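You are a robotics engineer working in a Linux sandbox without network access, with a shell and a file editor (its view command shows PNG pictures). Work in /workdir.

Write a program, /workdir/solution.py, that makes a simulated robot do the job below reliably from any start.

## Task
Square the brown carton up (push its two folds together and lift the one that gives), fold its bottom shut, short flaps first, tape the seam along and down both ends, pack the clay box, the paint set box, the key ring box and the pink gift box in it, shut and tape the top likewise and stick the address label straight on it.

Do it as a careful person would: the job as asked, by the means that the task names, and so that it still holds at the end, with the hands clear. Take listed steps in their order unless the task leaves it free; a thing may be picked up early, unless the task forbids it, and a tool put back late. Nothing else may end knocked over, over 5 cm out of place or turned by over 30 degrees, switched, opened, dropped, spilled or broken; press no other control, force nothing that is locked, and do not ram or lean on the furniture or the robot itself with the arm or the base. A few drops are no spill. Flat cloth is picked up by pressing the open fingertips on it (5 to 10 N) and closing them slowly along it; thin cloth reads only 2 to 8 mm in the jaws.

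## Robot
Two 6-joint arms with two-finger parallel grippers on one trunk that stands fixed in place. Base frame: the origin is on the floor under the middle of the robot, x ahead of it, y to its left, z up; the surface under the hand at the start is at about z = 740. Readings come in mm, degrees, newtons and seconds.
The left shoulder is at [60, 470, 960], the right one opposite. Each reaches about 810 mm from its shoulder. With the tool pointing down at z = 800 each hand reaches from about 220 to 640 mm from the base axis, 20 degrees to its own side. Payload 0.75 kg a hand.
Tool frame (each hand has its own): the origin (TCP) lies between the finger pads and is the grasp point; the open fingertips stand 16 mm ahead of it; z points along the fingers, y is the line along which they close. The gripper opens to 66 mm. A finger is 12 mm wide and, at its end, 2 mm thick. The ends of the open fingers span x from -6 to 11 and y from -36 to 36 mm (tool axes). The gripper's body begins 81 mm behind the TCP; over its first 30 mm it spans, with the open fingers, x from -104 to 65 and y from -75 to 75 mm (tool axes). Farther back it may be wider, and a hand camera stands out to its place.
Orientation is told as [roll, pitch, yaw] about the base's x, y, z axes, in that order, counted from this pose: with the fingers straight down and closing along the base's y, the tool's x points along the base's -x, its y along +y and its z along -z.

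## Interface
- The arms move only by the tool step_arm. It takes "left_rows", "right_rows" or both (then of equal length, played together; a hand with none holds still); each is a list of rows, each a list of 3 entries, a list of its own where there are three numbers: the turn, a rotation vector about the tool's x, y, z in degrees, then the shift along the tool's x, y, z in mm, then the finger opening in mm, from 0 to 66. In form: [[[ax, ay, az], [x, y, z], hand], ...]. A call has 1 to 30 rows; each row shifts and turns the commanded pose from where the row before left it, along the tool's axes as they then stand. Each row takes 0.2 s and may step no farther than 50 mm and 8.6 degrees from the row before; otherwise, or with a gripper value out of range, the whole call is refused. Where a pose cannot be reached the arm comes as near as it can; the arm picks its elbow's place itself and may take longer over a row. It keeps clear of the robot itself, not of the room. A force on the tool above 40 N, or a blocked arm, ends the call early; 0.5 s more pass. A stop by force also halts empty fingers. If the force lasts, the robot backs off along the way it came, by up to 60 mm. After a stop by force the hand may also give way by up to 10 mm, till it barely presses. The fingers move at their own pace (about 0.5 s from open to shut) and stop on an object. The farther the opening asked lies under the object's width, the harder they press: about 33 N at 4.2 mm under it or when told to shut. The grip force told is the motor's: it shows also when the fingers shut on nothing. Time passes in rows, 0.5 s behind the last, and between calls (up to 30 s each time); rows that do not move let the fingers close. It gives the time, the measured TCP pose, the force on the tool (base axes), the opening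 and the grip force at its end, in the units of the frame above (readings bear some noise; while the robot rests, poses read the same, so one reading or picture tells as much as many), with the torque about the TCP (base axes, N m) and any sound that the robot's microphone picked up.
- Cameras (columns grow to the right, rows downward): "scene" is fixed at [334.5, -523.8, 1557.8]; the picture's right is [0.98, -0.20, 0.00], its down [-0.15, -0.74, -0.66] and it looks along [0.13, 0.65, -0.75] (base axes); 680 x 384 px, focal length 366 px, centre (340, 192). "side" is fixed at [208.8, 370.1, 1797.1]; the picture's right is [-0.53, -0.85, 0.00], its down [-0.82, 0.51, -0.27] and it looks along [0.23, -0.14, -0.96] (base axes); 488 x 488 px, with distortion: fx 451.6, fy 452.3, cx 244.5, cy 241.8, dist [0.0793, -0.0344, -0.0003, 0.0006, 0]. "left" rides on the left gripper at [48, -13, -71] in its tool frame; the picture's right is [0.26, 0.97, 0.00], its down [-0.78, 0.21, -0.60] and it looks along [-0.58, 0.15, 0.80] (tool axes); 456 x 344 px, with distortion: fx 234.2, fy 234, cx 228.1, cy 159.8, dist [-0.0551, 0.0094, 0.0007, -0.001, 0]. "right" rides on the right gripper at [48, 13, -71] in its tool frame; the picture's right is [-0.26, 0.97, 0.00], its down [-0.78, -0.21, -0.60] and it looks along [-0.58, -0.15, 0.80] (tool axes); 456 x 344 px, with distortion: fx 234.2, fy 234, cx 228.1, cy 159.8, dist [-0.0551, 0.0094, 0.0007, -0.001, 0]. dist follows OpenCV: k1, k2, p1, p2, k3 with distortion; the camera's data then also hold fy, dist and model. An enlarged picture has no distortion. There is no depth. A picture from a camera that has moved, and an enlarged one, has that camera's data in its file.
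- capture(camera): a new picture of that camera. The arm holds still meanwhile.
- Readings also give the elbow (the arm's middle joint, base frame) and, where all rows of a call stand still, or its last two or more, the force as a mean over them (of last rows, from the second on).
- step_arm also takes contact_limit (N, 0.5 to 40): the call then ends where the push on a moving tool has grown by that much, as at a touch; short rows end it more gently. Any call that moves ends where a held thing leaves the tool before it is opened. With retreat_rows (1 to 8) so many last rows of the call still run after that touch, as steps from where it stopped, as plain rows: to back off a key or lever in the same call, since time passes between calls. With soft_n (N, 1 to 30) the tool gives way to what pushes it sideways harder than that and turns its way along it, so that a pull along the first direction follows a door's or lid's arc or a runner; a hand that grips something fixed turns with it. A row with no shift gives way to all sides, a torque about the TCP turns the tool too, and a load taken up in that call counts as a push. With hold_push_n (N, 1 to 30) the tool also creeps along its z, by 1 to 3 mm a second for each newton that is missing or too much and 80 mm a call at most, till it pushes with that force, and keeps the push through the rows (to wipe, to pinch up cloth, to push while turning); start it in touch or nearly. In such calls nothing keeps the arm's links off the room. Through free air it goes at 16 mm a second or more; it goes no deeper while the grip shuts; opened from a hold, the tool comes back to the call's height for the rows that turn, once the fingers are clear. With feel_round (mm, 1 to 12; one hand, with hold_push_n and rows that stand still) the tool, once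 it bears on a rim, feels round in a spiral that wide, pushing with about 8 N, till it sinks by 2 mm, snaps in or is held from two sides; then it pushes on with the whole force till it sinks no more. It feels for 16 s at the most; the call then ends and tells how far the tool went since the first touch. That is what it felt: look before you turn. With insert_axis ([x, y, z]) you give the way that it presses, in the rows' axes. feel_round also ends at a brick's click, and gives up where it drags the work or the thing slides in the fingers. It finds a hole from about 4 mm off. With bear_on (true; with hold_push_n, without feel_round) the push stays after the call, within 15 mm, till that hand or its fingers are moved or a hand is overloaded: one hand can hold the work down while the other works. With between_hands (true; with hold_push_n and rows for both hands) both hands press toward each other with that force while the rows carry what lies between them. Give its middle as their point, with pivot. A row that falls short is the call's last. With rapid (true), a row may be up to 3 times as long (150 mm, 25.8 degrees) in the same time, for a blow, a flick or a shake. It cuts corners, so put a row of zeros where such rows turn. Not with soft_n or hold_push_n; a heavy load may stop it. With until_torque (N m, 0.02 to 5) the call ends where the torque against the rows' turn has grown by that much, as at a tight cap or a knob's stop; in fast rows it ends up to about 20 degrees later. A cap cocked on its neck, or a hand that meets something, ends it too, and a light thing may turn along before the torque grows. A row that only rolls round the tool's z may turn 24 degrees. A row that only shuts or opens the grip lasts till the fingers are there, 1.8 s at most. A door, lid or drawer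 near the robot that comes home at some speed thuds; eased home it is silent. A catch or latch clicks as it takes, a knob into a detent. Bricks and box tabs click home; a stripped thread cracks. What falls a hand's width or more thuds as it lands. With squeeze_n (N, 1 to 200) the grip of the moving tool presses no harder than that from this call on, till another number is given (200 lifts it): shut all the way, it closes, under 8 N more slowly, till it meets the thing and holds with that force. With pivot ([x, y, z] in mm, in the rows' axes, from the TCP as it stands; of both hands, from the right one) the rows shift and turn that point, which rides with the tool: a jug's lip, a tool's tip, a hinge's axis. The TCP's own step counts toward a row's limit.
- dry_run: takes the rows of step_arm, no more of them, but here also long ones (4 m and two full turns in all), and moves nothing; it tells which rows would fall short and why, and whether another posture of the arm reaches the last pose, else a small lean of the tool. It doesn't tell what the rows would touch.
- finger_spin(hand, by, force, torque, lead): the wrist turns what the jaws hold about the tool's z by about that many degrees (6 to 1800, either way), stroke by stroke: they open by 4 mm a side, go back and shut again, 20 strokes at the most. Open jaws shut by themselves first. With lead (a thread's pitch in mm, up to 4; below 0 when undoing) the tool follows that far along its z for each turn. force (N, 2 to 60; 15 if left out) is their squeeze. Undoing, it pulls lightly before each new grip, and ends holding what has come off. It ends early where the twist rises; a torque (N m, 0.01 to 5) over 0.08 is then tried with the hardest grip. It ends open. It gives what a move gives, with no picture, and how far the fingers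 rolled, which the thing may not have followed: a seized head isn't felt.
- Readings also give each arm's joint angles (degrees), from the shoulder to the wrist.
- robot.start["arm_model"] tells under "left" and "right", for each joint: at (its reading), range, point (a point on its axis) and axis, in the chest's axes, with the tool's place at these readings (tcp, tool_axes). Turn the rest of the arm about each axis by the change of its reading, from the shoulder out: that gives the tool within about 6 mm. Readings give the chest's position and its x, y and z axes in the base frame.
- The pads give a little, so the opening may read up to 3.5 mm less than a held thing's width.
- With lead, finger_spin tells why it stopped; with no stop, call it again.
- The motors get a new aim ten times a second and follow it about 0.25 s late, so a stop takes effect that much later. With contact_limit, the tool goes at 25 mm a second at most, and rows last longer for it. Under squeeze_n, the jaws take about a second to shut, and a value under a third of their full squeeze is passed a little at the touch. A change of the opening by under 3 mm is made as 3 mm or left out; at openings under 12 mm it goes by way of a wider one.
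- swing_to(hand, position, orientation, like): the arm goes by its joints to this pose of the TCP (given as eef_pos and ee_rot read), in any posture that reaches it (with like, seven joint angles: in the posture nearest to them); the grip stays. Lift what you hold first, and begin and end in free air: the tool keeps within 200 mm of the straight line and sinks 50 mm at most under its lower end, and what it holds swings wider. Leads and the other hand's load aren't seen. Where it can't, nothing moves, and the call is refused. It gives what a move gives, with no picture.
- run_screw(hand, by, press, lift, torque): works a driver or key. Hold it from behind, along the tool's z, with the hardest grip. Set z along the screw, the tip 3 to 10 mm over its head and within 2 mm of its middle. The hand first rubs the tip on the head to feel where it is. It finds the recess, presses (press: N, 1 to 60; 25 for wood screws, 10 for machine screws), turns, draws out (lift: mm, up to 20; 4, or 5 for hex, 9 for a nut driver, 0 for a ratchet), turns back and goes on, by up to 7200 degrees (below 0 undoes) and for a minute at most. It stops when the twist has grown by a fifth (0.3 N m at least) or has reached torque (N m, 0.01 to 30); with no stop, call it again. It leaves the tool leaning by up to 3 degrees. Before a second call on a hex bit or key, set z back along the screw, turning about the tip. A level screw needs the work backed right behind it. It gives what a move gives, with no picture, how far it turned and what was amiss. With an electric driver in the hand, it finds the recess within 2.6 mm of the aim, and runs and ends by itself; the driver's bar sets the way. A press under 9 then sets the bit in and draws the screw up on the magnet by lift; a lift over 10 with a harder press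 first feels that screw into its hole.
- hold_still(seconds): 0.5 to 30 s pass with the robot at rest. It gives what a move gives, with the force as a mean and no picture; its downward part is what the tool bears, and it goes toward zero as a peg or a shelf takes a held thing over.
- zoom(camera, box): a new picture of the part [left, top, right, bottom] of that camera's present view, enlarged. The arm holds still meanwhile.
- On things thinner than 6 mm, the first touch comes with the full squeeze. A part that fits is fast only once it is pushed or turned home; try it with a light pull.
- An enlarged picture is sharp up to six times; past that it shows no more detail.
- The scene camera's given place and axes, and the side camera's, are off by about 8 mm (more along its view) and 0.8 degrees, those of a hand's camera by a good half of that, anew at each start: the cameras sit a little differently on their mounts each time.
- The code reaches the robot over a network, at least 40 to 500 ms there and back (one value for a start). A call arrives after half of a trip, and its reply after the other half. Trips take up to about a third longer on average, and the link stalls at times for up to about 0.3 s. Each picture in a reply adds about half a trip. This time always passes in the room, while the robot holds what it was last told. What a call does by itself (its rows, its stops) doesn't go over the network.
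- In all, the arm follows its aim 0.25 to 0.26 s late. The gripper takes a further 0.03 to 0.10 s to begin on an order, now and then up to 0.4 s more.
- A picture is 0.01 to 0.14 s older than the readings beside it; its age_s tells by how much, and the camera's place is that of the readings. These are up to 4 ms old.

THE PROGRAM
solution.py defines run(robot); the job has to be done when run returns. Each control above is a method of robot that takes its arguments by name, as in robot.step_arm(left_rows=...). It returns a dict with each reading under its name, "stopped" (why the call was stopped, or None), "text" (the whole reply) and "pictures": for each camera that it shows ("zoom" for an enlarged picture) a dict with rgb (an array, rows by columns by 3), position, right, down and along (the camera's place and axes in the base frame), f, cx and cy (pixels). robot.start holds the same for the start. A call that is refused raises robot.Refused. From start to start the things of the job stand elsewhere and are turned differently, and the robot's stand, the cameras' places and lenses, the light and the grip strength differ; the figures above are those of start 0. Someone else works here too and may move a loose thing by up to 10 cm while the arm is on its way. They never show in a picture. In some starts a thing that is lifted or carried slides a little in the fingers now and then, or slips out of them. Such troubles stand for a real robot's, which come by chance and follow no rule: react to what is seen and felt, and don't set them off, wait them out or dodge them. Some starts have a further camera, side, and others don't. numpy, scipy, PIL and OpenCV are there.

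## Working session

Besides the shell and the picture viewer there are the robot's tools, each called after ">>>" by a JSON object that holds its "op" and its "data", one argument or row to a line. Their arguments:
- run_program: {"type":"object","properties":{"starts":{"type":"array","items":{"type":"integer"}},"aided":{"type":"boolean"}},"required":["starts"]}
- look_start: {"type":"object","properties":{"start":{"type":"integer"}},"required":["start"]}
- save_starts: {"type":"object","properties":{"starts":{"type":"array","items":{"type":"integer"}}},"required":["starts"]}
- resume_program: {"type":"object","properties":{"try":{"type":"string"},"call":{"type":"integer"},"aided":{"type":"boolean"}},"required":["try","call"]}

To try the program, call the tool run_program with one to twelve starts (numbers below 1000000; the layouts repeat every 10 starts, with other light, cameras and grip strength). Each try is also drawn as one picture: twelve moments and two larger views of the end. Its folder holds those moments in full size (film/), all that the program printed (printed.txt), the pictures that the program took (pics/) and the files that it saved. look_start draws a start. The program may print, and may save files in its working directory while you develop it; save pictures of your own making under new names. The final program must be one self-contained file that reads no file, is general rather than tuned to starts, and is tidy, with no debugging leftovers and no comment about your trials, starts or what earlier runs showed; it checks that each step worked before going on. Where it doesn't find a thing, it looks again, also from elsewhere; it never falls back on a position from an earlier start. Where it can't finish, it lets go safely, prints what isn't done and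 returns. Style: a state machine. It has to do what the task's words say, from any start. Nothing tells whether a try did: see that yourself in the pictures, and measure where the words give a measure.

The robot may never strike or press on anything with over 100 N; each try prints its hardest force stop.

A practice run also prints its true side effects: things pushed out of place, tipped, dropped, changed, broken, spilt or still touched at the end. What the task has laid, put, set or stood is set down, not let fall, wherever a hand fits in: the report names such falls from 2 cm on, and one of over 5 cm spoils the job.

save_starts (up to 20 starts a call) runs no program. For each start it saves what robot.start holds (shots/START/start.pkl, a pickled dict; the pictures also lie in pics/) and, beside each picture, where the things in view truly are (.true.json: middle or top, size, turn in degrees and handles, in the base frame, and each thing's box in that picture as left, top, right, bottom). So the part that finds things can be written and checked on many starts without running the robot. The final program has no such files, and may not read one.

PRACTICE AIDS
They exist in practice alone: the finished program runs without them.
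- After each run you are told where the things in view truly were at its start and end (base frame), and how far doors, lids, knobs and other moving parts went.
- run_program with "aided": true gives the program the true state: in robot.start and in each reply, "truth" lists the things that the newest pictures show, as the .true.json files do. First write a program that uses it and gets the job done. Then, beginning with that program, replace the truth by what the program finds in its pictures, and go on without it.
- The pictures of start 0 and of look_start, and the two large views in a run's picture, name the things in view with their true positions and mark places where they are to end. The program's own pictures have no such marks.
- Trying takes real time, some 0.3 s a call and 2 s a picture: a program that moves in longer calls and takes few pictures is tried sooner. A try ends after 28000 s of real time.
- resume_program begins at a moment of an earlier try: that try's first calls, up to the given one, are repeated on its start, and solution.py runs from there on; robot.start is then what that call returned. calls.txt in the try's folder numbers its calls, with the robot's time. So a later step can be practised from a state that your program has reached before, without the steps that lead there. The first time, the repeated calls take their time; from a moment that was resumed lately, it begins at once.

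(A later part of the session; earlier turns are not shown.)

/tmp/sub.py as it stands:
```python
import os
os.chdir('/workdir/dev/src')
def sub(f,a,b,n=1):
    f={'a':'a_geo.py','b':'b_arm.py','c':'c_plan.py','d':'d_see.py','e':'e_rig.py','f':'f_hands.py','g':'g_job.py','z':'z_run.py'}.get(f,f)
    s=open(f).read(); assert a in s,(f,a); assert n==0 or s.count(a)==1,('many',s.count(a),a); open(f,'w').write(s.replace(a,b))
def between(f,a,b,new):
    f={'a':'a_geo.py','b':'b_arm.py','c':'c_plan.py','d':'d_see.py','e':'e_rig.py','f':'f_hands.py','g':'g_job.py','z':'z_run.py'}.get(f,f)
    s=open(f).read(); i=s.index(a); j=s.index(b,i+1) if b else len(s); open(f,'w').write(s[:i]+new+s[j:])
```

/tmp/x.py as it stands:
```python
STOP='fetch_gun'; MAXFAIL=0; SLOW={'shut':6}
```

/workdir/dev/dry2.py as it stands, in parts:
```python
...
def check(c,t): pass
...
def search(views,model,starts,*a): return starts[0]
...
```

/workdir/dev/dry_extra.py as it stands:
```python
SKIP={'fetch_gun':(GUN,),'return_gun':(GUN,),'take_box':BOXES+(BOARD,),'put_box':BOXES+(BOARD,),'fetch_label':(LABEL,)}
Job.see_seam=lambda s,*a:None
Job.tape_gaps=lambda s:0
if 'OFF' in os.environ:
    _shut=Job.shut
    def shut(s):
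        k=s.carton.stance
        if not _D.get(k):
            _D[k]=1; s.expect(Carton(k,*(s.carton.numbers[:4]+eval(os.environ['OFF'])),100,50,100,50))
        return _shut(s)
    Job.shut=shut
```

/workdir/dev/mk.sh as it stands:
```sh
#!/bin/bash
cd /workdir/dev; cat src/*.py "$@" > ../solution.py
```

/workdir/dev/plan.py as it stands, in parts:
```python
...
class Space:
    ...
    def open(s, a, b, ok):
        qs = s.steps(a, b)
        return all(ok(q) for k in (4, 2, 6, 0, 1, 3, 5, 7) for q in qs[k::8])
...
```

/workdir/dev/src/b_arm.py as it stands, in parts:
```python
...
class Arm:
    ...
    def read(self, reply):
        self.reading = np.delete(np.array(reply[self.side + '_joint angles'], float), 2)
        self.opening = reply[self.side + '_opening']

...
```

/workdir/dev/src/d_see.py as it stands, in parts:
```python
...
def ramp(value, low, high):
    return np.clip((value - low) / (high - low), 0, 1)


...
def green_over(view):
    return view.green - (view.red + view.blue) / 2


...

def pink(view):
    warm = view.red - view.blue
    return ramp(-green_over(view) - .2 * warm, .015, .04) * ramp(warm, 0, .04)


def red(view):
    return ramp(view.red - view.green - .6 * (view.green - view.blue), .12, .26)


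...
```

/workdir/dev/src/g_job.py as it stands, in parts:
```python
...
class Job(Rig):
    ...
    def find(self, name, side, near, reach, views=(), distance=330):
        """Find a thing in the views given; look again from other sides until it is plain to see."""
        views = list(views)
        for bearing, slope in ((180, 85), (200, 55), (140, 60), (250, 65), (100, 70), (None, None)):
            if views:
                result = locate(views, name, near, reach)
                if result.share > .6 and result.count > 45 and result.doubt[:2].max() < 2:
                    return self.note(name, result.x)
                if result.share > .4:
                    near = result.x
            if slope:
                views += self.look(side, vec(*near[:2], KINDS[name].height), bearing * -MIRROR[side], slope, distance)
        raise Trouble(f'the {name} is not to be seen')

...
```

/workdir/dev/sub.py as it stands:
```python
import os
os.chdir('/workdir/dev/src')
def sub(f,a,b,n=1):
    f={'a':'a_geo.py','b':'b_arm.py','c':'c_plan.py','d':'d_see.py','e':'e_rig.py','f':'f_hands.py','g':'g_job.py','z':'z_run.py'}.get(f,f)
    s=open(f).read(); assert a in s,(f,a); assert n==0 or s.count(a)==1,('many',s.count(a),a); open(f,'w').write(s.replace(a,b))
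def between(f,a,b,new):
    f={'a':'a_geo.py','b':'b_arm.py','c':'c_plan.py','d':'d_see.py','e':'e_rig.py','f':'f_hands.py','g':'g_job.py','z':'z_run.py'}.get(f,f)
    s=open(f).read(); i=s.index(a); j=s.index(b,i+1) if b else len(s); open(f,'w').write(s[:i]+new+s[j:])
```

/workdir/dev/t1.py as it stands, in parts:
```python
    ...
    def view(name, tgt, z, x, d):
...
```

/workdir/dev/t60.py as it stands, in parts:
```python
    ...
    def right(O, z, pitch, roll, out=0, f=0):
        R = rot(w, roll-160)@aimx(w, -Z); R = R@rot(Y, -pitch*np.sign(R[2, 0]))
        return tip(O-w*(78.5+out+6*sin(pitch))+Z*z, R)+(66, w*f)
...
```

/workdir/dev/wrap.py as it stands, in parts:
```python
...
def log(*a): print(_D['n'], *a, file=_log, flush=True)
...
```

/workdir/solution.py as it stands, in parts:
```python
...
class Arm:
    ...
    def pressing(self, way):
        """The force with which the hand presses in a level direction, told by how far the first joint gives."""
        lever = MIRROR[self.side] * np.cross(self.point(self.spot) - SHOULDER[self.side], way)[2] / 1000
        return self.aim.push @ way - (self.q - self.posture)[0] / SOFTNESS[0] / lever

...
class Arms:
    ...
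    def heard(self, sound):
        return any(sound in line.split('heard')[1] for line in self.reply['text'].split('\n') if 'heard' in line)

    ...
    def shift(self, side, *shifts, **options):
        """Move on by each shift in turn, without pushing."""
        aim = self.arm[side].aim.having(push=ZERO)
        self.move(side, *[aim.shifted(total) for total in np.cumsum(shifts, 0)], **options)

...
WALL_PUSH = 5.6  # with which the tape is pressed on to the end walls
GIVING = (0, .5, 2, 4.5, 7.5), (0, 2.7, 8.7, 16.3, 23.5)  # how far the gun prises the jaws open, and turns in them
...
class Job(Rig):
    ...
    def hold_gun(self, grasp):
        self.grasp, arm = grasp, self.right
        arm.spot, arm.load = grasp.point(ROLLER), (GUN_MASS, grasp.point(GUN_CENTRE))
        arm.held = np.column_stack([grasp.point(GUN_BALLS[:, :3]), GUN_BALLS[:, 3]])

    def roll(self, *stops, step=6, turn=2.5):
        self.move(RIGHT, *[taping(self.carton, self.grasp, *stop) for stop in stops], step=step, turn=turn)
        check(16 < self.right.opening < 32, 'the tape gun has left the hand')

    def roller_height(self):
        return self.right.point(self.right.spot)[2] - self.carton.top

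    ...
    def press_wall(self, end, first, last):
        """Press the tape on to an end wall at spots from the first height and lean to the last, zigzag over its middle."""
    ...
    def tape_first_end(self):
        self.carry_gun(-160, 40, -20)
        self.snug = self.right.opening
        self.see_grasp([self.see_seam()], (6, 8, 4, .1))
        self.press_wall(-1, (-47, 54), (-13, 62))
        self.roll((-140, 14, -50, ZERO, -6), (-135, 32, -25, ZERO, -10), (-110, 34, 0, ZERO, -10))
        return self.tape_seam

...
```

```bash
cd /workdir/dev; python3 - <<'E'
exec(open('/workdir/dev/sub.py').read())
between('d','def pink(view):','def red(view):','''def pink(view):
    """Pale pink burns out in bright light, so there a trace of it is enough."""
    tint = -green_over(view) - .2 * np.abs(view.red - view.blue)
    return np.maximum(ramp(tint, .012, .032), ramp(tint, -.002, .006) * ramp(view.light, 225, 245))


''')
sub('g','''                if result.share > .6 and result.count > 45 and result.doubt[:2].max() < 2:''','''                if result.share > np.interp(len(views), (2, 6), (.6, .45)) and result.count > 45 and result.doubt[:2].max() < 2:''')
E
grep -n "def pink" -A8 src/d_see.py; awk '$1>=168 && $1<=240' ../runs/111_start64/log.txt | grep -E "roller|STATE|gaps|grasp|FAILED" | cut -c1-150
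```

```text
294:def pink(view):
295-    """Pale pink burns out in bright light, so there a trace of it is enough."""
296-    tint = -green_over(view) - .2 * np.abs(view.red - view.blue)
297-    return np.maximum(ramp(tint, .012, .032), ramp(tint, -.002, .006) * ramp(view.light, 225, 245))
298-
299-
300-def red(view):
301-    return ramp(view.red - view.green - .6 * (view.green - view.blue), .12, .26)
302-
168    grasp [ 82.3  -4.8 -14.1   0. ] true [83.   0.9 -9.2  0.4  3.8] o 21.7 grip 33.2
169       roller s -143 w 0 z -44 aim [-143.  -47.  -54.] push 0.0 F 0.0 give 0.0 dq [ 0.  -0.4 -0.1] o 21.7  
170       roller s -122 w 5 z -48 aim [-125.  -47.  -54.] push 2.0 F 1.6 give 0.0 dq [0.2 0.4 0.4] o 21.7  RIP
171       roller s -121 w 5 z -46 aim [-124.   -46.1  -54. ] push 5.6 F 5.2 give 0.0 dq [0.2 0.3 0.3] o 21.7  
173       roller s -120 w -5 z -42 aim [-124.4  -39.3  -55.6] push 2.0 F 1.1 give 0.0 dq [0.4 0.4 0.2] o 21.7  
174       roller s -120 w -5 z -41 aim [-123.4  -38.3  -55.6] push 5.6 F 5.0 give 0.0 dq [ 0.3  0.3 -0.1] o 21.7  RIP
175       roller s -120 w -5 z -41 aim [-122.4  -38.   -55.6] push 5.6 F 5.2 give 0.0 dq [ 0.2  0.3 -0.1] o 21.7  
177       roller s -121 w 5 z -29 aim [-122.8  -31.2  -57.2] push 2.0 F 1.6 give 0.0 dq [ 0.2 -0.1  0.6] o 21.7  
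178       roller s -120 w 6 z -29 aim [-121.8  -34.   -57.2] push 5.6 F 5.2 give 0.0 dq [ 0.2 -0.3  0.5] o 21.7  
179       roller s -120 w 6 z -30 aim [-121.2  -36.6  -57.2] push 5.6 F 5.3 give 0.0 dq [ 0.1 -0.6  0.4] o 21.7  
181       roller s -120 w -5 z -32 aim [-121.8  -29.8  -58.8] push 2.0 F 1.8 give 0.0 dq [0.1 0.5 0.3] o 21.7  
182       roller s -120 w -5 z -30 aim [-120.8  -26.4  -58.8] push 5.6 F 5.3 give 0.0 dq [ 0.1  0.4 -0.2] o 21.7  
184       roller s -120 w 5 z -17 aim [-121.4  -19.6  -60.4] push 2.0 F 1.8 give 0.0 dq [ 0.1 -0.2  0.6] o 21.7  RIP
185       roller s -120 w 6 z -17 aim [-120.4  -21.3  -60.4] push 5.6 F 5.4 give 0.0 dq [ 0.1 -0.3  0.3] o 21.7  
187       roller s -120 w -6 z -17 aim [-121.1  -14.5  -62. ] push 2.0 F 1.9 give 0.0 dq [0.  0.4 0.2] o 21.7  
188       roller s -120 w -6 z -16 aim [-120.1  -12.1  -62. ] push 5.6 F 5.7 give 0.0 dq [-0.   0.4  0. ] o 21.7  
192       roller s -110 w -1 z 32 aim [-110.   34.    0.] push 0.0 F 0.7 give 0.0 dq [-0.3  0.3  1.2] o 21.7  
192 STATE tape_seam t 370.2 tries 0
194    grasp [ 81.4  -4.8 -14.1   0. ] true [82.7 -0.  -9.2  1.2  3.2] o 21.7 grip 32.7
195       roller s -99 w 0 z 5 aim [-97.   9.   0.] push 8.0 F 0.1 give 0.0 dq [ 0.   0.4 -1. ] o 21.7  RIP
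196       roller s -26 w 1 z 6 aim [-14.    5.5   0. ] push 12.0 F 1.5 give 0.0 dq [-0.6 -0.1 -2.8] o 21.7  RIP
199    grasp [ 81.4  -4.8 -14.1   0. ] true [82.8 -0.1 -9.2  0.4  2.8] o 21.7 grip 33.1
202       roller s 101 w 0 z 6 aim [110.    5.5  27. ] push 12.0 F 0.9 give 0.0 dq [-0.4  0.1 -1. ] o 21.7  RIP
203       roller s 102 w -1 z 6 aim [105.    5.5  38.8] push 4.6 F 0.2 give 0.0 dq [-0.1 -0.2 -0. ] o 21.7  
207       roller s 139 w -2 z 31 aim [140.  30.  60.] push 0.0 F 0.1 give 0.0 dq [ 0.  -0.4  0.3] o 21.7  
207 STATE tape_last_end t 408.9 tries 0
208       roller s 142 w -2 z -12 aim [143. -13.  72.] push 0.0 F 0.0 give 0.0 dq [-0.  -0.6  0.4] o 21.7  
209       roller s 122 w 6 z -15 aim [125. -13.  72.] push 2.0 F 1.6 give -0.0 dq [-0.2  0.4 -0.8] o 21.7  RIP
210       roller s 120 w 7 z -14 aim [124.  -11.6  72. ] push 5.6 F 5.1 give -0.0 dq [-0.2  0.5 -0.4] o 21.7  
212       roller s 121 w -4 z -21 aim [124.3 -18.4  70. ] push 2.0 F 1.6 give -0.0 dq [-0.2  0.3 -0.3] o 21.7  RIP
213       roller s 121 w -5 z -20 aim [123.3 -17.6  70. ] push 5.6 F 5.4 give -0.0 dq [-0.1  0.2 -0.1] o 21.7  
215       roller s 120 w 7 z -25 aim [124.  -24.4  68. ] push 2.0 F 1.4 give -0.0 dq [-0.3  0.  -0. ] o 21.7  
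216       roller s 120 w 7 z -26 aim [123.  -25.2  68. ] push 5.6 F 5.2 give -0.0 dq [-0.2  0.1 -0.2] o 21.7  
218       roller s 120 w -4 z -36 aim [123.4 -32.   66. ] push 2.0 F 1.5 give -0.0 dq [-0.2  0.4  0.3] o 21.7  
219       roller s 119 w -3 z -35 aim [122.4 -30.3  66. ] push 5.6 F 5.1 give -0.0 dq [-0.2  0.4  0.4] o 21.7  
220       roller s 119 w -3 z -33 aim [121.6 -29.5  66. ] push 5.6 F 5.2 give -0.0 dq [-0.1  0.4  0.4] o 22.0  
221       roller s 119 w -4 z -34 aim [121.  -26.9  66. ] push 5.6 F 5.0 give -1.6 dq [-0.2  0.4  1.1] o 22.3  
222       roller s 119 w -4 z -32 aim [120.2 -23.9  66. ] push 5.6 F 4.9 give -3.1 dq [-0.3  0.4  1.5] o 22.6  
223       roller s 119 w -4 z -31 aim [119.2 -22.6  66. ] push 5.6 F 5.1 give -4.3 dq [-0.2  0.3  2. ] o 22.9  
225       roller s 121 w 5 z -29 aim [119.4 -29.4  64. ] push 2.0 F 2.7 give -5.5 dq [ 0.3 -0.1  0.1] o 22.9  
226       roller s 121 w 6 z -32 aim [118.4 -35.9  64. ] push 5.6 F 6.5 give -5.5 dq [ 0.4 -0.5  0. ] o 22.9  
227       roller s 120 w 5 z -38 aim [119.7 -41.1  64. ] push 5.6 F 6.2 give -5.5 dq [ 0.3 -0.5 -0.3] o 23.2  
229       roller s 123 w -4 z -51 aim [121.6 -47.9  62. ] push 2.0 F 2.5 give -6.7 dq [0.2 0.3 0.3] o 23.2  
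230       roller s 122 w -4 z -51 aim [120.6 -45.3  62. ] push 5.6 F 6.1 give -6.7 dq [0.2 0.5 0.6] o 23.2  
231       roller s 121 w -4 z -49 aim [121.3 -42.8  62. ] push 5.6 F 5.7 give -6.7 dq [0.  0.3 1.1] o 23.2  
234       roller s 187 w -1 z 41 aim [190.  45.  42.] push 0.0 F 0.1 give 0.0 dq [ 0.   0.3 -0.3] o 23.2  
237       roller s 148 w 0 z 49 aim [150.  50.  10.] push 0.0 F 0.1 give 0.0 dq [-0.1  0.2 -0.5] o 21.7  
237 STATE return_gun t 452.5 tries 0
```

```bash
cd /workdir/dev; grep -n "def heard" -A4 src/b_arm.py; cat > /tmp/rips.py <<'E'
import glob,re,sys
for d in sorted(glob.glob('/workdir/runs/%s_start*'%sys.argv[1])):
    st=None; out=[]; pend=0
    for ln in open(d+'/log.txt'):
        if ' STATE ' in ln:
            st=ln.split()[2]
            if st in('tape_first_end','tape_last_end','tape_seam'): out.append('\n   '+st[5:] if st=='tape_first_end' else '| '+st[5:])
            pend=0
        if 'heard' in ln: pend+=ln.count('rip')
        m=re.search(r'roller s (\S+) w (\S+) z (\S+).*give (\S+)',ln)
        if m and pend:
            out.append(('%d'%pend if st=='tape_seam' else ('%s/%s'%(m[3],m[2]))+('x%d'%pend if pend>1 else ''))); pend=0
        if m and st=='tape_last_end': g=m[4]
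        if 'gaps' in ln and 'FAILED' not in ln: out.append('GAPS '+ln.split()[-1])
    print(d[-7:],' '.join(out))
E
python3 /tmp/rips.py 111
```

```text
152:    def heard(self, sound):
153-        return any(sound in line.split('heard')[1] for line in self.reply['text'].split('\n') if 'heard' in line)
154-
155-    def play(self, paths, **options):
156-        for side, path in paths.items():
start60 
   first_end -47/5 -29/7 -19/4 | seam 1 2 7 | last_end -15/7 -12/8 -12/8 -30/7 -41/7 GAPS 0 
   first_end -48/5 -28/6 -5/5 -20/-7 -19/-7 | seam 1 2 6 | last_end -9/6 -11/7 -29/7 -53/-4 -51/-4 GAPS 0
start61 
   first_end -46/5 -41/-5 -19/5 | seam 3 6 | last_end -12/7 -17/-4 -38/-4 -32/-5 -50/-5 GAPS 0 
   first_end -47/5 -42/-6 -18/5 | seam 1 2 6 | last_end -13/8 -19/-3 -33/-4 -32/-4 -49/-4 GAPS 0
start62 
   first_end -47/5 -39/-6 -19/5 | seam 1 2 7 | last_end -12/7 -22/7 -40/5 GAPS 0 
   first_end -47/5 -40/-5 -18/5 | seam 1 2 6 | last_end -10/7 -20/-2 -18/8 -49/-4 GAPS 0
start63 
   first_end -47/5 -38/-5 -12/5 | seam 1 2 6 1 | last_end -8/7 -9/-4 -16/-5 -41/6 GAPS 0 
   first_end -49/5 -40/-5 -5/10 -0/11 -19/-5 | seam 1 3 6 | last_end -13/10 -10/-4 -18/-3 -49/-2 42/0 GAPS 0
start64 
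   first_end -48/5 -41/-5 -17/5 | seam 1 2 7 | last_end -15/6 -21/-4 GAPS 1 
   first_end -48/4 -41/-6 -30/5 -17/5 | seam 1 2 7 | last_end -20/-4 -19/-5 -38/6 GAPS 0
start65 
   first_end -46/5 -41/-5 -17/5 | seam 1 2 6 1 | last_end -11/8 -22/-4 -48/-4 GAPS 0 
   first_end -47/4 -29/6 -16/5 | seam 1 2 6 | last_end -12/8 -22/-2 -46/-1 GAPS 0
start66 
   first_end -47/4 -31/4 -17/4 | seam GAPS 14 
   first_end -49/4 -40/-5 -16/5 | seam 1 2 7 | last_end -15/7 -19/-3 -33/-2 GAPS 0 
   first_end -49/3 -41/-5 -15/5 | seam 1 2 6 | last_end -17/8 -20/-2 -38/8 -47/-3 42/0 GAPS 0
start67 
   first_end -46/5 -40/-7 -17/5 | seam 1 2 6 | last_end -12/6 -21/-3 -18/7 -21/7 -48/-4 GAPS 0 
   first_end -47/4 -40/-5 -15/6 | seam 1 2 7 | last_end -11/7 -22/-1 -17/7 -18/7 -51/-3 GAPS 0
start68 
start69 
   first_end -48/4 -38/-7 -21/5 | seam 1 2 6 1 | last_end -10/5 -13/5 -18/-4 -40/6 GAPS 0
```

```bash
cd /workdir/dev; python3 - <<'E'
exec(open('/workdir/dev/sub.py').read())
between('g','    def press_wall(self, end, first, last):','    def tape_first_end(','''    def press_wall(self, end, first, last):
        """Press the tape on to an end wall at spots from the first height and lean to the last, zigzag over its middle."""
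        inward, s, sag, rips = -self.carton.t * end, 124, 0, np.zeros(8, bool)
        spots = np.column_stack([np.linspace(first, last, 6), np.tile((5, -5), 3) + end + 1])
        between = (spots[3:5] + spots[4:]) / 2

        def press(*stops, step=3):
            self.roll(*[((s + off) * end, height + sag, lean * end, inward * push, 0, aside) for off, push in stops],
                      step=step, turn=2)
            rips[i] |= self.heard('rip')
            self.hold_gun(self.grasp._replace(give=-end * np.interp(self.right.opening - self.snug, *GIVING)))

        i, height, lean, aside = 0, *first, 0
        press((19, 0), step=8)
        for i, (height, lean, aside) in enumerate([*spots, *between]):
            if i >= len(spots) and rips[3:].any():
                break
            press((6, 0), (1, 2))
            for _ in range(5):
                sag = np.clip(sag - .6 * (self.roller_height() - height), -10, 12)
                press((0, WALL_PUSH))
                lacking = WALL_PUSH - self.right.pressing(inward)
                s = np.clip(s - 1.5 * lacking, 116, 132)
                if lacking < .5 and abs(self.roller_height() - height) < 4:
                    break
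            self.shift(RIGHT, -inward * 6)
        self.shift(RIGHT, Z * 4 - inward * 8)
        self.hold_gun(self.grasp._replace(give=0))
        check(rips.any() or self.carton.stance in self.taped, 'no tape came off on an end wall')

''')
E
echo "MAXFAIL=7" > /tmp/x.py; ./mk.sh; timeout 500 python3 dry2.py 3 2>&1 | tail -5; ./mk.sh wrap.py wrap2.py /tmp/x.py; tail -3 ../solution.py
```

```text
Traceback (most recent call last):
  File "/workdir/dev/dry2.py", line 54, in <module>
    t0=time.time(); run(Fake)
       ^^^^
NameError: name 'time' is not defined. Did you forget to import 'time'?
    if 'DRY' not in os.environ: log('      roller s %.0f w %.0f z %.0f' % (r@c.t, r@c.w, r[2]-c.top), 'aim', np.array(a[-1][:3], float), 'push %.1f F %.1f' % (norm(s.right.aim.push), abs(s.right.pressing(c.t))), 'give %.1f' % s.grasp.give, 'dq', (s.right.q-s.right.posture)[[0, 1, 5]], 'o', s.right.opening, tr, rip)
Job.roll = _dev_roll
MAXFAIL=7
```

```bash
cd /workdir/dev; ./mk.sh wrap.py wrap2.py; timeout 550 python3 dry2.py 3 2>&1 | tail -5; ./mk.sh wrap.py wrap2.py /tmp/x.py
```

```text
  return_gun right q5 15 @1712 [ 537 -196 1188]; joint 6 @1722 [ 405 -427  826];
  flip right joint 10 @1760 [333 -41 938]; wrist 909 @1766 [334 -44 824];
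  spread right q5 16 @1780 [309 -70 837];
  fetch_label right room 1 room0@1851 [ 321 -269  853]; wrist 907 @1853 [ 363 -272  820];
3 calls 370 cpu 5
```

>>> {"op": "run_program", "data": {
  "starts": [70,71,72,73,74,75,76,77,78,79],
  "aided": true
}}

```text
start 70: the program ran to its end; ended at 609 s after 307 calls; force stops 0; side effects: none; picture: runs/114_start70/film.png
truly, at the start (base frame, mm): brown carton middle [430.0, 100.0, 742.0], turned -90.0 degrees; clay box middle [523.0, 544.0, 765.0], turned 8.0 degrees; brown carton inside top [385.0, 100.0, 818.0], turned -90.0 degrees; paint set box middle [530.0, 464.0, 763.0], turned 1.0 degrees; key ring box middle [538.0, 384.0, 761.0], turned 11.0 degrees; pink gift box middle [546.0, 305.0, 767.0], turned -2.0 degrees; address label middle [469.0, -250.0, 815.0], turned -90.0 degrees; brown carton back bottom flap middle [341.0, -50.0, 751.0], turned to 0.0 degrees (shut 90.0, open 0.0); brown carton front bottom flap middle [341.0, 100.0, 742.0], turned to 0.0 degrees (shut 90.0, open 0.0); brown carton left bottom flap middle [345.0, 135.0, 748.0], turned to 0.0 degrees (shut 90.0, open 0.0); brown carton back wall middle [430.0, -50.0, 751.0], turned to 178.0 degrees (shut 90.0, open 0.0); brown carton left wall middle [430.0, 135.0, 748.0], turned to 2.0 degrees (shut 90.0, open 0.0); brown carton back top flap middle [519.0, -50.0, 751.0], turned to 0.0 degrees (shut 90.0, open 0.0); brown carton front top flap middle [519.0, 100.0, 742.0], turned to 0.0 degrees (shut 90.0, open 0.0); brown carton left top flap middle [515.0, 135.0, 748.0], turned to 0.0 degrees (shut 90.0, open 0.0); order ware board middle [529.0, 424.0, 744.0], turned 5.0 degrees
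truly, at the end (base frame, mm): brown carton middle [344.0, 0.0, 866.0], turned -64.0 degrees; clay box middle [523.0, 544.0, 765.0], turned 8.0 degrees; brown carton inside top [413.0, 33.0, 911.0], turned -64.0 degrees; paint set box middle [530.0, 464.0, 763.0], turned 1.0 degrees; key ring box middle [538.0, 384.0, 761.0], turned 11.0 degrees; pink gift box middle [546.0, 305.0, 767.0], turned -2.0 degrees; address label middle [469.0, -250.0, 815.0], turned -90.0 degrees; brown carton front bottom flap middle [372.0, 13.0, 940.0], turned to 53.4 degrees (shut 90.0, open 0.0); brown carton back bottom flap middle [486.0, 62.0, 955.0], turned to -1.1 degrees (shut 90.0, open 0.0); brown carton left bottom flap middle [381.0, 97.0, 905.0], turned to 102.6 degrees (shut 90.0, open 0.0); brown carton right bottom flap middle [449.0, -36.0, 905.0], turned to 102.3 degrees (shut 90.0, open 0.0); brown carton left wall middle [366.0, 131.0, 866.0], turned to 87.4 degrees (shut 90.0, open 0.0); brown carton right wall middle [464.0, -70.0, 866.0], turned to 87.4 degrees (shut 90.0, open 0.0); brown carton back wall middle [485.0, 61.0, 866.0], turned to 92.6 degrees (shut 90.0, open 0.0); brown carton left top flap middle [366.0, 131.0, 782.0], turned to 0.0 degrees (shut 90.0, open 0.0); brown carton front top flap middle [345.0, 0.0, 778.0], turned to 0.9 degrees (shut 90.0, open 0.0)
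truly, parts that move: brown carton back bottom flap turns from 90 (shut) to 0 (open) degrees: 0 at the start, -2.4 to 3.4 on the way, -1.1 at the end; brown carton front bottom flap turns from 90 (shut) to 0 (open) degrees: 0 at the start, -3 to 90.8 on the way, 53.4 at the end; brown carton left bottom flap turns from 90 (shut) to 0 (open) degrees: 0 at the start, -0.3 to 172 on the way, 102.6 at the end; brown carton back wall turns from 90 (shut) to 0 (open) degrees: 178 at the start, 71.7 to 178 on the way, 92.6 at the end; brown carton left wall turns from 90 (shut) to 0 (open) degrees: 2 at the start, 2 to 108.3 on the way, 87.4 at the end; brown carton back top flap turns from 90 (shut) to 0 (open) degrees: 0 at the start, -1.7 to 1 on the way, -1.3 at the end; brown carton front top flap turns from 90 (shut) to 0 (open) degrees: 0 at the start, -0.3 to 3.3 on the way, 0.9 at the end; brown carton left top flap turns from 90 (shut) to 0 (open) degrees: 0 at the start, 0 to 0 on the way, 0 at the end
tape_first_end: no tape came off on an end wall
inspect_tape: the tape has gaps
realign: the left hand cannot reach [538. 102. 881.]
realign: the left hand cannot reach [538. 102. 881.]
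realign: the left hand cannot reach [538. 102. 881.]
realign: the left hand cannot reach [538. 101. 881.]
realign: the left hand cannot reach [538. 101. 881.]
Not done: shut and tape its bottom; pack the boxes; shut and tape its top; stick the label on
ended in shut

start 71: the program ran to its end; ended at 832 s after 411 calls; force stops 0; side effects: none; picture: runs/114_start71/film.png
truly, at the start (base frame, mm): brown carton middle [430.0, 100.0, 742.0], turned -90.0 degrees; clay box middle [464.0, 557.0, 765.0], turned -4.0 degrees; brown carton inside top [385.0, 100.0, 818.0], turned -90.0 degrees; paint set box middle [453.0, 478.0, 763.0], turned -11.0 degrees; key ring box middle [443.0, 399.0, 761.0], turned -1.0 degrees; pink gift box middle [433.0, 319.0, 767.0], turned -14.0 degrees; address label middle [469.0, -250.0, 815.0], turned -90.0 degrees; brown carton back bottom flap middle [341.0, -50.0, 751.0], turned to 0.0 degrees (shut 90.0, open 0.0); brown carton right bottom flap middle [345.0, -85.0, 744.0], turned to -0.0 degrees (shut 90.0, open 0.0); order ware board middle [443.0, 439.0, 744.0], turned -7.0 degrees; brown carton front bottom flap middle [341.0, 100.0, 742.0], turned to 0.0 degrees (shut 90.0, open 0.0); brown carton back wall middle [430.0, -50.0, 751.0], turned to 178.0 degrees (shut 90.0, open 0.0); brown carton left bottom flap middle [345.0, 135.0, 748.0], turned to 0.0 degrees (shut 90.0, open 0.0); brown carton right wall middle [430.0, -85.0, 744.0], turned to 2.0 degrees (shut 90.0, open 0.0); door lever middle [89.0, 671.0, 1021.0], turned to -0.0 degrees (shut 0.0, open 40.0); brown carton left wall middle [430.0, 135.0, 748.0], turned to 2.0 degrees (shut 90.0, open 0.0)
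truly, at the end (base frame, mm): brown carton middle [330.0, -143.0, 866.0], turned -40.0 degrees; clay box middle [464.0, 557.0, 765.0], turned -4.0 degrees; brown carton inside top [379.0, -84.0, 911.0], turned -40.0 degrees; paint set box middle [453.0, 478.0, 763.0], turned -11.0 degrees; key ring box middle [443.0, 399.0, 761.0], turned -1.0 degrees; pink gift box middle [433.0, 319.0, 767.0], turned -14.0 degrees; address label middle [469.0, -250.0, 815.0], turned -90.0 degrees; red tape gun middle [454.0, -405.0, 769.0], turned 0.0 degrees; order ware board middle [443.0, 439.0, 744.0], turned -7.0 degrees; brown carton front bottom flap middle [349.0, -119.0, 940.0], turned to 53.5 degrees (shut 90.0, open 0.0); door lever middle [89.0, 671.0, 1021.0], turned to -0.0 degrees (shut 0.0, open 40.0); brown carton right bottom flap middle [440.0, -133.0, 903.0], turned to 105.8 degrees (shut 90.0, open 0.0); brown carton right wall middle [467.0, -158.0, 866.0], turned to 87.3 degrees (shut 90.0, open 0.0); label feeder middle [495.0, -250.0, 777.0], turned -90.0 degrees; brown carton front top flap middle [330.0, -142.0, 778.0], turned to 1.9 degrees (shut 90.0, open 0.0); brown carton right top flap middle [467.0, -158.0, 782.0], turned to -0.0 degrees (shut 90.0, open 0.0)
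truly, parts that move: brown carton back bottom flap turns from 90 (shut) to 0 (open) degrees: 0 at the start, -3.7 to 3.6 on the way, 3.5 at the end; brown carton right bottom flap turns from 90 (shut) to 0 (open) degrees: -0 at the start, -0.2 to 172 on the way, 105.8 at the end; brown carton front bottom flap turns from 90 (shut) to 0 (open) degrees: 0 at the start, -4.3 to 90.9 on the way, 53.5 at the end; brown carton back wall turns from 90 (shut) to 0 (open) degrees: 178 at the start, 77.8 to 178 on the way, 92.7 at the end; brown carton left bottom flap turns from 90 (shut) to 0 (open) degrees: 0 at the start, -0.7 to 172 on the way, 105.8 at the end; brown carton right wall turns from 90 (shut) to 0 (open) degrees: 2 at the start, 2 to 102.2 on the way, 87.3 at the end; door lever turns from 0 (shut) to 40 (open) degrees: -0 at the start, -0 to -0 on the way, -0 at the end; brown carton left wall turns from 90 (shut) to 0 (open) degrees: 2 at the start, 2 to 102.2 on the way, 87.3 at the end
shut: a long flap has not folded
shut: a long flap has not folded
shut: a long flap has not folded
shut: a long flap has not folded
shut: a long flap has not folded
Not done: shut and tape its bottom; pack the boxes; shut and tape its top; stick the label on
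ended in recover

start 72: the program ran to its end; ended at 742 s after 349 calls; force stops 0; side effects: none; picture: runs/114_start72/film.png
truly, at the start (base frame, mm): brown carton middle [448.0, 87.0, 742.0], turned -97.0 degrees; clay box middle [449.0, 291.0, 765.0], turned 175.0 degrees; brown carton inside top [404.0, 92.0, 818.0], turned -97.0 degrees; paint set box middle [460.0, 370.0, 763.0], turned 168.0 degrees; key ring box middle [471.0, 449.0, 761.0], turned 178.0 degrees; pink gift box middle [482.0, 529.0, 767.0], turned 165.0 degrees; address label middle [481.0, -255.0, 815.0], turned -96.0 degrees; order ware board middle [470.0, 409.0, 744.0], turned 172.0 degrees; brown carton back bottom flap middle [342.0, -51.0, 751.0], turned to 0.0 degrees (shut 90.0, open 0.0); brown carton right bottom flap middle [341.0, -86.0, 744.0], turned to -0.0 degrees (shut 90.0, open 0.0); brown carton front bottom flap middle [360.0, 98.0, 742.0], turned to 0.0 degrees (shut 90.0, open 0.0); brown carton back wall middle [430.0, -62.0, 751.0], turned to 178.0 degrees (shut 90.0, open 0.0); brown carton left bottom flap middle [368.0, 132.0, 748.0], turned to 0.0 degrees (shut 90.0, open 0.0); brown carton right wall middle [425.0, -97.0, 744.0], turned to 2.0 degrees (shut 90.0, open 0.0); brown carton left wall middle [452.0, 122.0, 748.0], turned to 2.0 degrees (shut 90.0, open 0.0); brown carton left top flap middle [537.0, 111.0, 748.0], turned to 0.0 degrees (shut 90.0, open 0.0)
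truly, at the end (base frame, mm): brown carton middle [327.0, -154.0, 866.0], turned -39.0 degrees; clay box middle [449.0, 291.0, 765.0], turned 175.0 degrees; brown carton inside top [375.0, -94.0, 911.0], turned -39.0 degrees; paint set box middle [460.0, 370.0, 763.0], turned 168.0 degrees; key ring box middle [471.0, 449.0, 761.0], turned 178.0 degrees; pink gift box middle [482.0, 529.0, 767.0], turned 165.0 degrees; address label middle [481.0, -255.0, 815.0], turned -96.0 degrees; red tape gun middle [456.0, -429.0, 769.0], turned 2.0 degrees; brown carton front bottom flap middle [346.0, -130.0, 940.0], turned to 53.4 degrees (shut 90.0, open 0.0); door lever middle [89.0, 671.0, 1021.0], turned to -0.0 degrees (shut 0.0, open 40.0); order ware board middle [470.0, 409.0, 744.0], turned 172.0 degrees; brown carton right bottom flap middle [437.0, -143.0, 906.0], turned to 101.5 degrees (shut 90.0, open 0.0); brown carton right wall middle [465.0, -167.0, 866.0], turned to 87.4 degrees (shut 90.0, open 0.0); label feeder middle [507.0, -258.0, 777.0], turned -96.0 degrees; brown carton front top flap middle [328.0, -153.0, 778.0], turned to 2.1 degrees (shut 90.0, open 0.0); brown carton right top flap middle [464.0, -168.0, 782.0], turned to -0.0 degrees (shut 90.0, open 0.0)
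truly, parts that move: brown carton back bottom flap turns from 90 (shut) to 0 (open) degrees: 0 at the start, -2.4 to 1.5 on the way, 1.4 at the end; brown carton right bottom flap turns from 90 (shut) to 0 (open) degrees: -0 at the start, -0 to 172 on the way, 101.5 at the end; brown carton front bottom flap turns from 90 (shut) to 0 (open) degrees: 0 at the start, -3.3 to 90.6 on the way, 53.4 at the end; brown carton back wall turns from 90 (shut) to 0 (open) degrees: 178 at the start, 68.9 to 178 on the way, 92.6 at the end; brown carton left bottom flap turns from 90 (shut) to 0 (open) degrees: 0 at the start, -0.8 to 172 on the way, 101.7 at the end; brown carton right wall turns from 90 (shut) to 0 (open) degrees: 2 at the start, 2 to 111.1 on the way, 87.4 at the end; brown carton left wall turns from 90 (shut) to 0 (open) degrees: 2 at the start, 2 to 111.1 on the way, 87.4 at the end; brown carton left top flap turns from 90 (shut) to 0 (open) degrees: 0 at the start, 0 to 0 on the way, 0 at the end
shut: a long flap has not folded
shut: a long flap has not folded
shut: a long flap has not folded
shut: a long flap has not folded
shut: a long flap has not folded
Not done: shut and tape its bottom; pack the boxes; shut and tape its top; stick the label on
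ended in recover

start 73: the program ran to its end; ended at 1250 s after 592 calls; force stops 0; side effects: carton back bottom is still touched; ca gun is still touched; carton front bottom is still touched; picture: runs/114_start73/film.png
truly, at the start (base frame, mm): brown carton middle [460.0, 105.0, 742.0], turned -106.0 degrees; clay box middle [467.0, 301.0, 765.0], turned -167.0 degrees; brown carton inside top [417.0, 117.0, 818.0], turned -106.0 degrees; paint set box middle [453.0, 380.0, 763.0], turned -174.0 degrees; key ring box middle [439.0, 458.0, 761.0], turned -164.0 degrees; pink gift box middle [425.0, 537.0, 767.0], turned -177.0 degrees; address label middle [423.0, -260.0, 815.0], turned -94.0 degrees; red tape gun middle [457.0, -412.0, 769.0], turned -2.0 degrees; order ware board middle [451.0, 420.0, 744.0], turned -170.0 degrees; orange t-shirt middle [694.0, -658.0, 772.0], its own corners (two of the hem, then the upper outer ends) [[689.0, -579.0, 741.0], [698.0, -651.0, 741.0], [596.0, -708.0, 741.0], [771.0, -604.0, 741.0]], the middle of its top edge [672.0, -742.0, 745.0], 21% lying open; brown carton left bottom flap middle [387.0, 162.0, 748.0], turned to 0.0 degrees (shut 90.0, open 0.0); label feeder middle [449.0, -262.0, 777.0], turned -94.0 degrees; brown carton left wall middle [469.0, 139.0, 748.0], turned to 2.0 degrees (shut 90.0, open 0.0); brown carton front bottom flap middle [374.0, 129.0, 742.0], turned to 0.0 degrees (shut 90.0, open 0.0); carton leaflet middle [751.0, 322.0, 873.0], turned -89.0 degrees; door lever middle [89.0, 671.0, 1021.0], turned to -0.0 degrees (shut 0.0, open 40.0)
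truly, at the end (base frame, mm): brown carton middle [345.0, -144.0, 866.0], turned -32.0 degrees; clay box middle [467.0, 301.0, 765.0], turned -167.0 degrees; brown carton inside top [386.0, -79.0, 911.0], turned -32.0 degrees; paint set box middle [453.0, 380.0, 763.0], turned -174.0 degrees; key ring box middle [439.0, 458.0, 761.0], turned -164.0 degrees; pink gift box middle [425.0, 537.0, 767.0], turned -177.0 degrees; address label middle [423.0, -262.0, 815.0], turned -94.0 degrees; brown carton back bottom flap middle [429.0, -24.0, 955.0], turned to 10.6 degrees (shut 90.0, open 0.0); brown carton left bottom flap middle [325.0, -42.0, 905.0], turned to 101.8 degrees (shut 90.0, open 0.0); red tape gun middle [630.0, -238.0, 932.0], turned 143.0 degrees; brown carton back wall middle [432.0, -18.0, 866.0], turned to 92.7 degrees (shut 90.0, open 0.0); brown carton front bottom flap middle [364.0, -113.0, 929.0], turned to 71.9 degrees (shut 90.0, open 0.0); brown carton left wall middle [294.0, -21.0, 866.0], turned to 87.3 degrees (shut 90.0, open 0.0); brown carton right bottom flap middle [452.0, -119.0, 906.0], turned to 101.5 degrees (shut 90.0, open 0.0); brown carton back top flap middle [433.0, -16.0, 778.0], turned to -2.8 degrees (shut 90.0, open 0.0); brown carton right wall middle [483.0, -140.0, 866.0], turned to 87.3 degrees (shut 90.0, open 0.0)
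truly, parts that move: brown carton left bottom flap turns from 90 (shut) to 0 (open) degrees: 0 at the start, -1.2 to 172 on the way, 101.8 at the end; brown carton left wall turns from 90 (shut) to 0 (open) degrees: 2 at the start, 2 to 107.9 on the way, 87.3 at the end; brown carton front bottom flap turns from 90 (shut) to 0 (open) degrees: 0 at the start, -1.5 to 90.9 on the way, 71.9 at the end; door lever turns from 0 (shut) to 40 (open) degrees: -0 at the start, -0 to -0 on the way, -0 at the end; brown carton back bottom flap turns from 90 (shut) to 0 (open) degrees: 0 at the start, -3.8 to 10.6 on the way, 10.6 at the end; brown carton left top flap turns from 90 (shut) to 0 (open) degrees: 0 at the start, 0 to 0 on the way, 0 at the end; brown carton front top flap turns from 90 (shut) to 0 (open) degrees: 0 at the start, 0 to 4.5 on the way, 2.5 at the end; brown carton back wall turns from 90 (shut) to 0 (open) degrees: 178 at the start, 72.1 to 178 on the way, 92.7 at the end
shut: the carton is not to be seen
tape_first_end: no tape came off on an end wall
inspect_tape: the tape has gaps
shut: the carton is not to be seen
shut: the carton is not to be seen
tape_first_end: no tape came off on an end wall
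inspect_tape: the tape has gaps
tape_first_end: no tape came off on an end wall
ended in recover

start 74: the program ran to its end; ended at 790 s after 374 calls; force stops 0; side effects: none; picture: runs/114_start74/film.png
truly, at the start (base frame, mm): brown carton middle [430.0, 100.0, 742.0], turned -90.0 degrees; clay box middle [341.0, 411.0, 765.0], turned 111.0 degrees; brown carton inside top [385.0, 100.0, 818.0], turned -90.0 degrees; paint set box middle [417.0, 436.0, 763.0], turned 104.0 degrees; key ring box middle [493.0, 461.0, 761.0], turned 114.0 degrees; pink gift box middle [568.0, 487.0, 767.0], turned 101.0 degrees; address label middle [469.0, -250.0, 815.0], turned -90.0 degrees; order ware board middle [456.0, 444.0, 744.0], turned 108.0 degrees; brown carton back bottom flap middle [341.0, -50.0, 751.0], turned to 0.0 degrees (shut 90.0, open 0.0); brown carton right bottom flap middle [345.0, -85.0, 744.0], turned to -0.0 degrees (shut 90.0, open 0.0); brown carton front bottom flap middle [341.0, 100.0, 742.0], turned to 0.0 degrees (shut 90.0, open 0.0); brown carton back wall middle [430.0, -50.0, 751.0], turned to 178.0 degrees (shut 90.0, open 0.0); brown carton left bottom flap middle [345.0, 135.0, 748.0], turned to 0.0 degrees (shut 90.0, open 0.0); brown carton right wall middle [430.0, -85.0, 744.0], turned to 2.0 degrees (shut 90.0, open 0.0); brown carton left wall middle [430.0, 135.0, 748.0], turned to 2.0 degrees (shut 90.0, open 0.0); door lever middle [89.0, 671.0, 1021.0], turned to -0.0 degrees (shut 0.0, open 40.0)
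truly, at the end (base frame, mm): brown carton middle [325.0, -143.0, 866.0], turned -39.0 degrees; clay box middle [341.0, 411.0, 765.0], turned 111.0 degrees; brown carton inside top [373.0, -84.0, 911.0], turned -39.0 degrees; paint set box middle [417.0, 436.0, 763.0], turned 104.0 degrees; key ring box middle [493.0, 461.0, 761.0], turned 114.0 degrees; pink gift box middle [568.0, 487.0, 767.0], turned 101.0 degrees; address label middle [469.0, -250.0, 815.0], turned -90.0 degrees; door lever middle [89.0, 671.0, 1021.0], turned to -0.0 degrees (shut 0.0, open 40.0); red tape gun middle [454.0, -405.0, 769.0], turned 0.0 degrees; order ware board middle [456.0, 444.0, 744.0], turned 108.0 degrees; brown carton front bottom flap middle [344.0, -120.0, 940.0], turned to 53.5 degrees (shut 90.0, open 0.0); brown carton right bottom flap middle [435.0, -131.0, 905.0], turned to 101.8 degrees (shut 90.0, open 0.0); brown carton right wall middle [463.0, -155.0, 866.0], turned to 87.4 degrees (shut 90.0, open 0.0); label feeder middle [495.0, -250.0, 777.0], turned -90.0 degrees; brown carton front top flap middle [326.0, -142.0, 778.0], turned to 2.0 degrees (shut 90.0, open 0.0); brown carton right top flap middle [463.0, -156.0, 782.0], turned to 0.0 degrees (shut 90.0, open 0.0)
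truly, parts that move: brown carton back bottom flap turns from 90 (shut) to 0 (open) degrees: 0 at the start, -2.6 to 1.5 on the way, 1.4 at the end; brown carton right bottom flap turns from 90 (shut) to 0 (open) degrees: -0 at the start, -0.7 to 172 on the way, 101.8 at the end; brown carton front bottom flap turns from 90 (shut) to 0 (open) degrees: 0 at the start, -2 to 90.6 on the way, 53.5 at the end; brown carton back wall turns from 90 (shut) to 0 (open) degrees: 178 at the start, 70.1 to 178 on the way, 92.6 at the end; brown carton left bottom flap turns from 90 (shut) to 0 (open) degrees: 0 at the start, 0 to 172 on the way, 102.1 at the end; brown carton right wall turns from 90 (shut) to 0 (open) degrees: 2 at the start, 2 to 109.9 on the way, 87.4 at the end; brown carton left wall turns from 90 (shut) to 0 (open) degrees: 2 at the start, 2 to 109.9 on the way, 87.4 at the end; door lever turns from 0 (shut) to 40 (open) degrees: -0 at the start, -0 to -0 on the way, -0 at the end
shut: the long flaps do not go down
shut: the carton is not to be seen
shut: the carton is not to be seen
shut: the carton is not to be seen
shut: the carton is not to be seen
Not done: shut and tape its bottom; pack the boxes; shut and tape its top; stick the label on
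ended in recover

start 75: the program ran to its end; ended at 951 s after 489 calls; force stops 0; side effects: none; picture: runs/114_start75/film.png
truly, at the start (base frame, mm): brown carton middle [480.0, 100.0, 742.0], turned -90.0 degrees; clay box middle [462.0, 573.0, 765.0], turned 0.0 degrees; brown carton inside top [435.0, 100.0, 818.0], turned -90.0 degrees; paint set box middle [458.0, 494.0, 763.0], turned -7.0 degrees; key ring box middle [454.0, 414.0, 761.0], turned 3.0 degrees; pink gift box middle [451.0, 334.0, 767.0], turned -10.0 degrees; address label middle [519.0, -250.0, 815.0], turned -90.0 degrees; brown carton back bottom flap middle [391.0, -50.0, 751.0], turned to 0.0 degrees (shut 90.0, open 0.0); brown carton back wall middle [480.0, -50.0, 751.0], turned to 178.0 degrees (shut 90.0, open 0.0); brown carton right wall middle [480.0, -85.0, 744.0], turned to 2.0 degrees (shut 90.0, open 0.0); brown carton front bottom flap middle [391.0, 100.0, 742.0], turned to 0.0 degrees (shut 90.0, open 0.0); brown carton left bottom flap middle [395.0, 135.0, 748.0], turned to 0.0 degrees (shut 90.0, open 0.0); order ware board middle [451.0, 454.0, 744.0], turned -3.0 degrees; brown carton left wall middle [480.0, 135.0, 748.0], turned to 2.0 degrees (shut 90.0, open 0.0); brown carton back top flap middle [569.0, -50.0, 751.0], turned to 0.0 degrees (shut 90.0, open 0.0); brown carton front top flap middle [569.0, 100.0, 742.0], turned to 0.0 degrees (shut 90.0, open 0.0)
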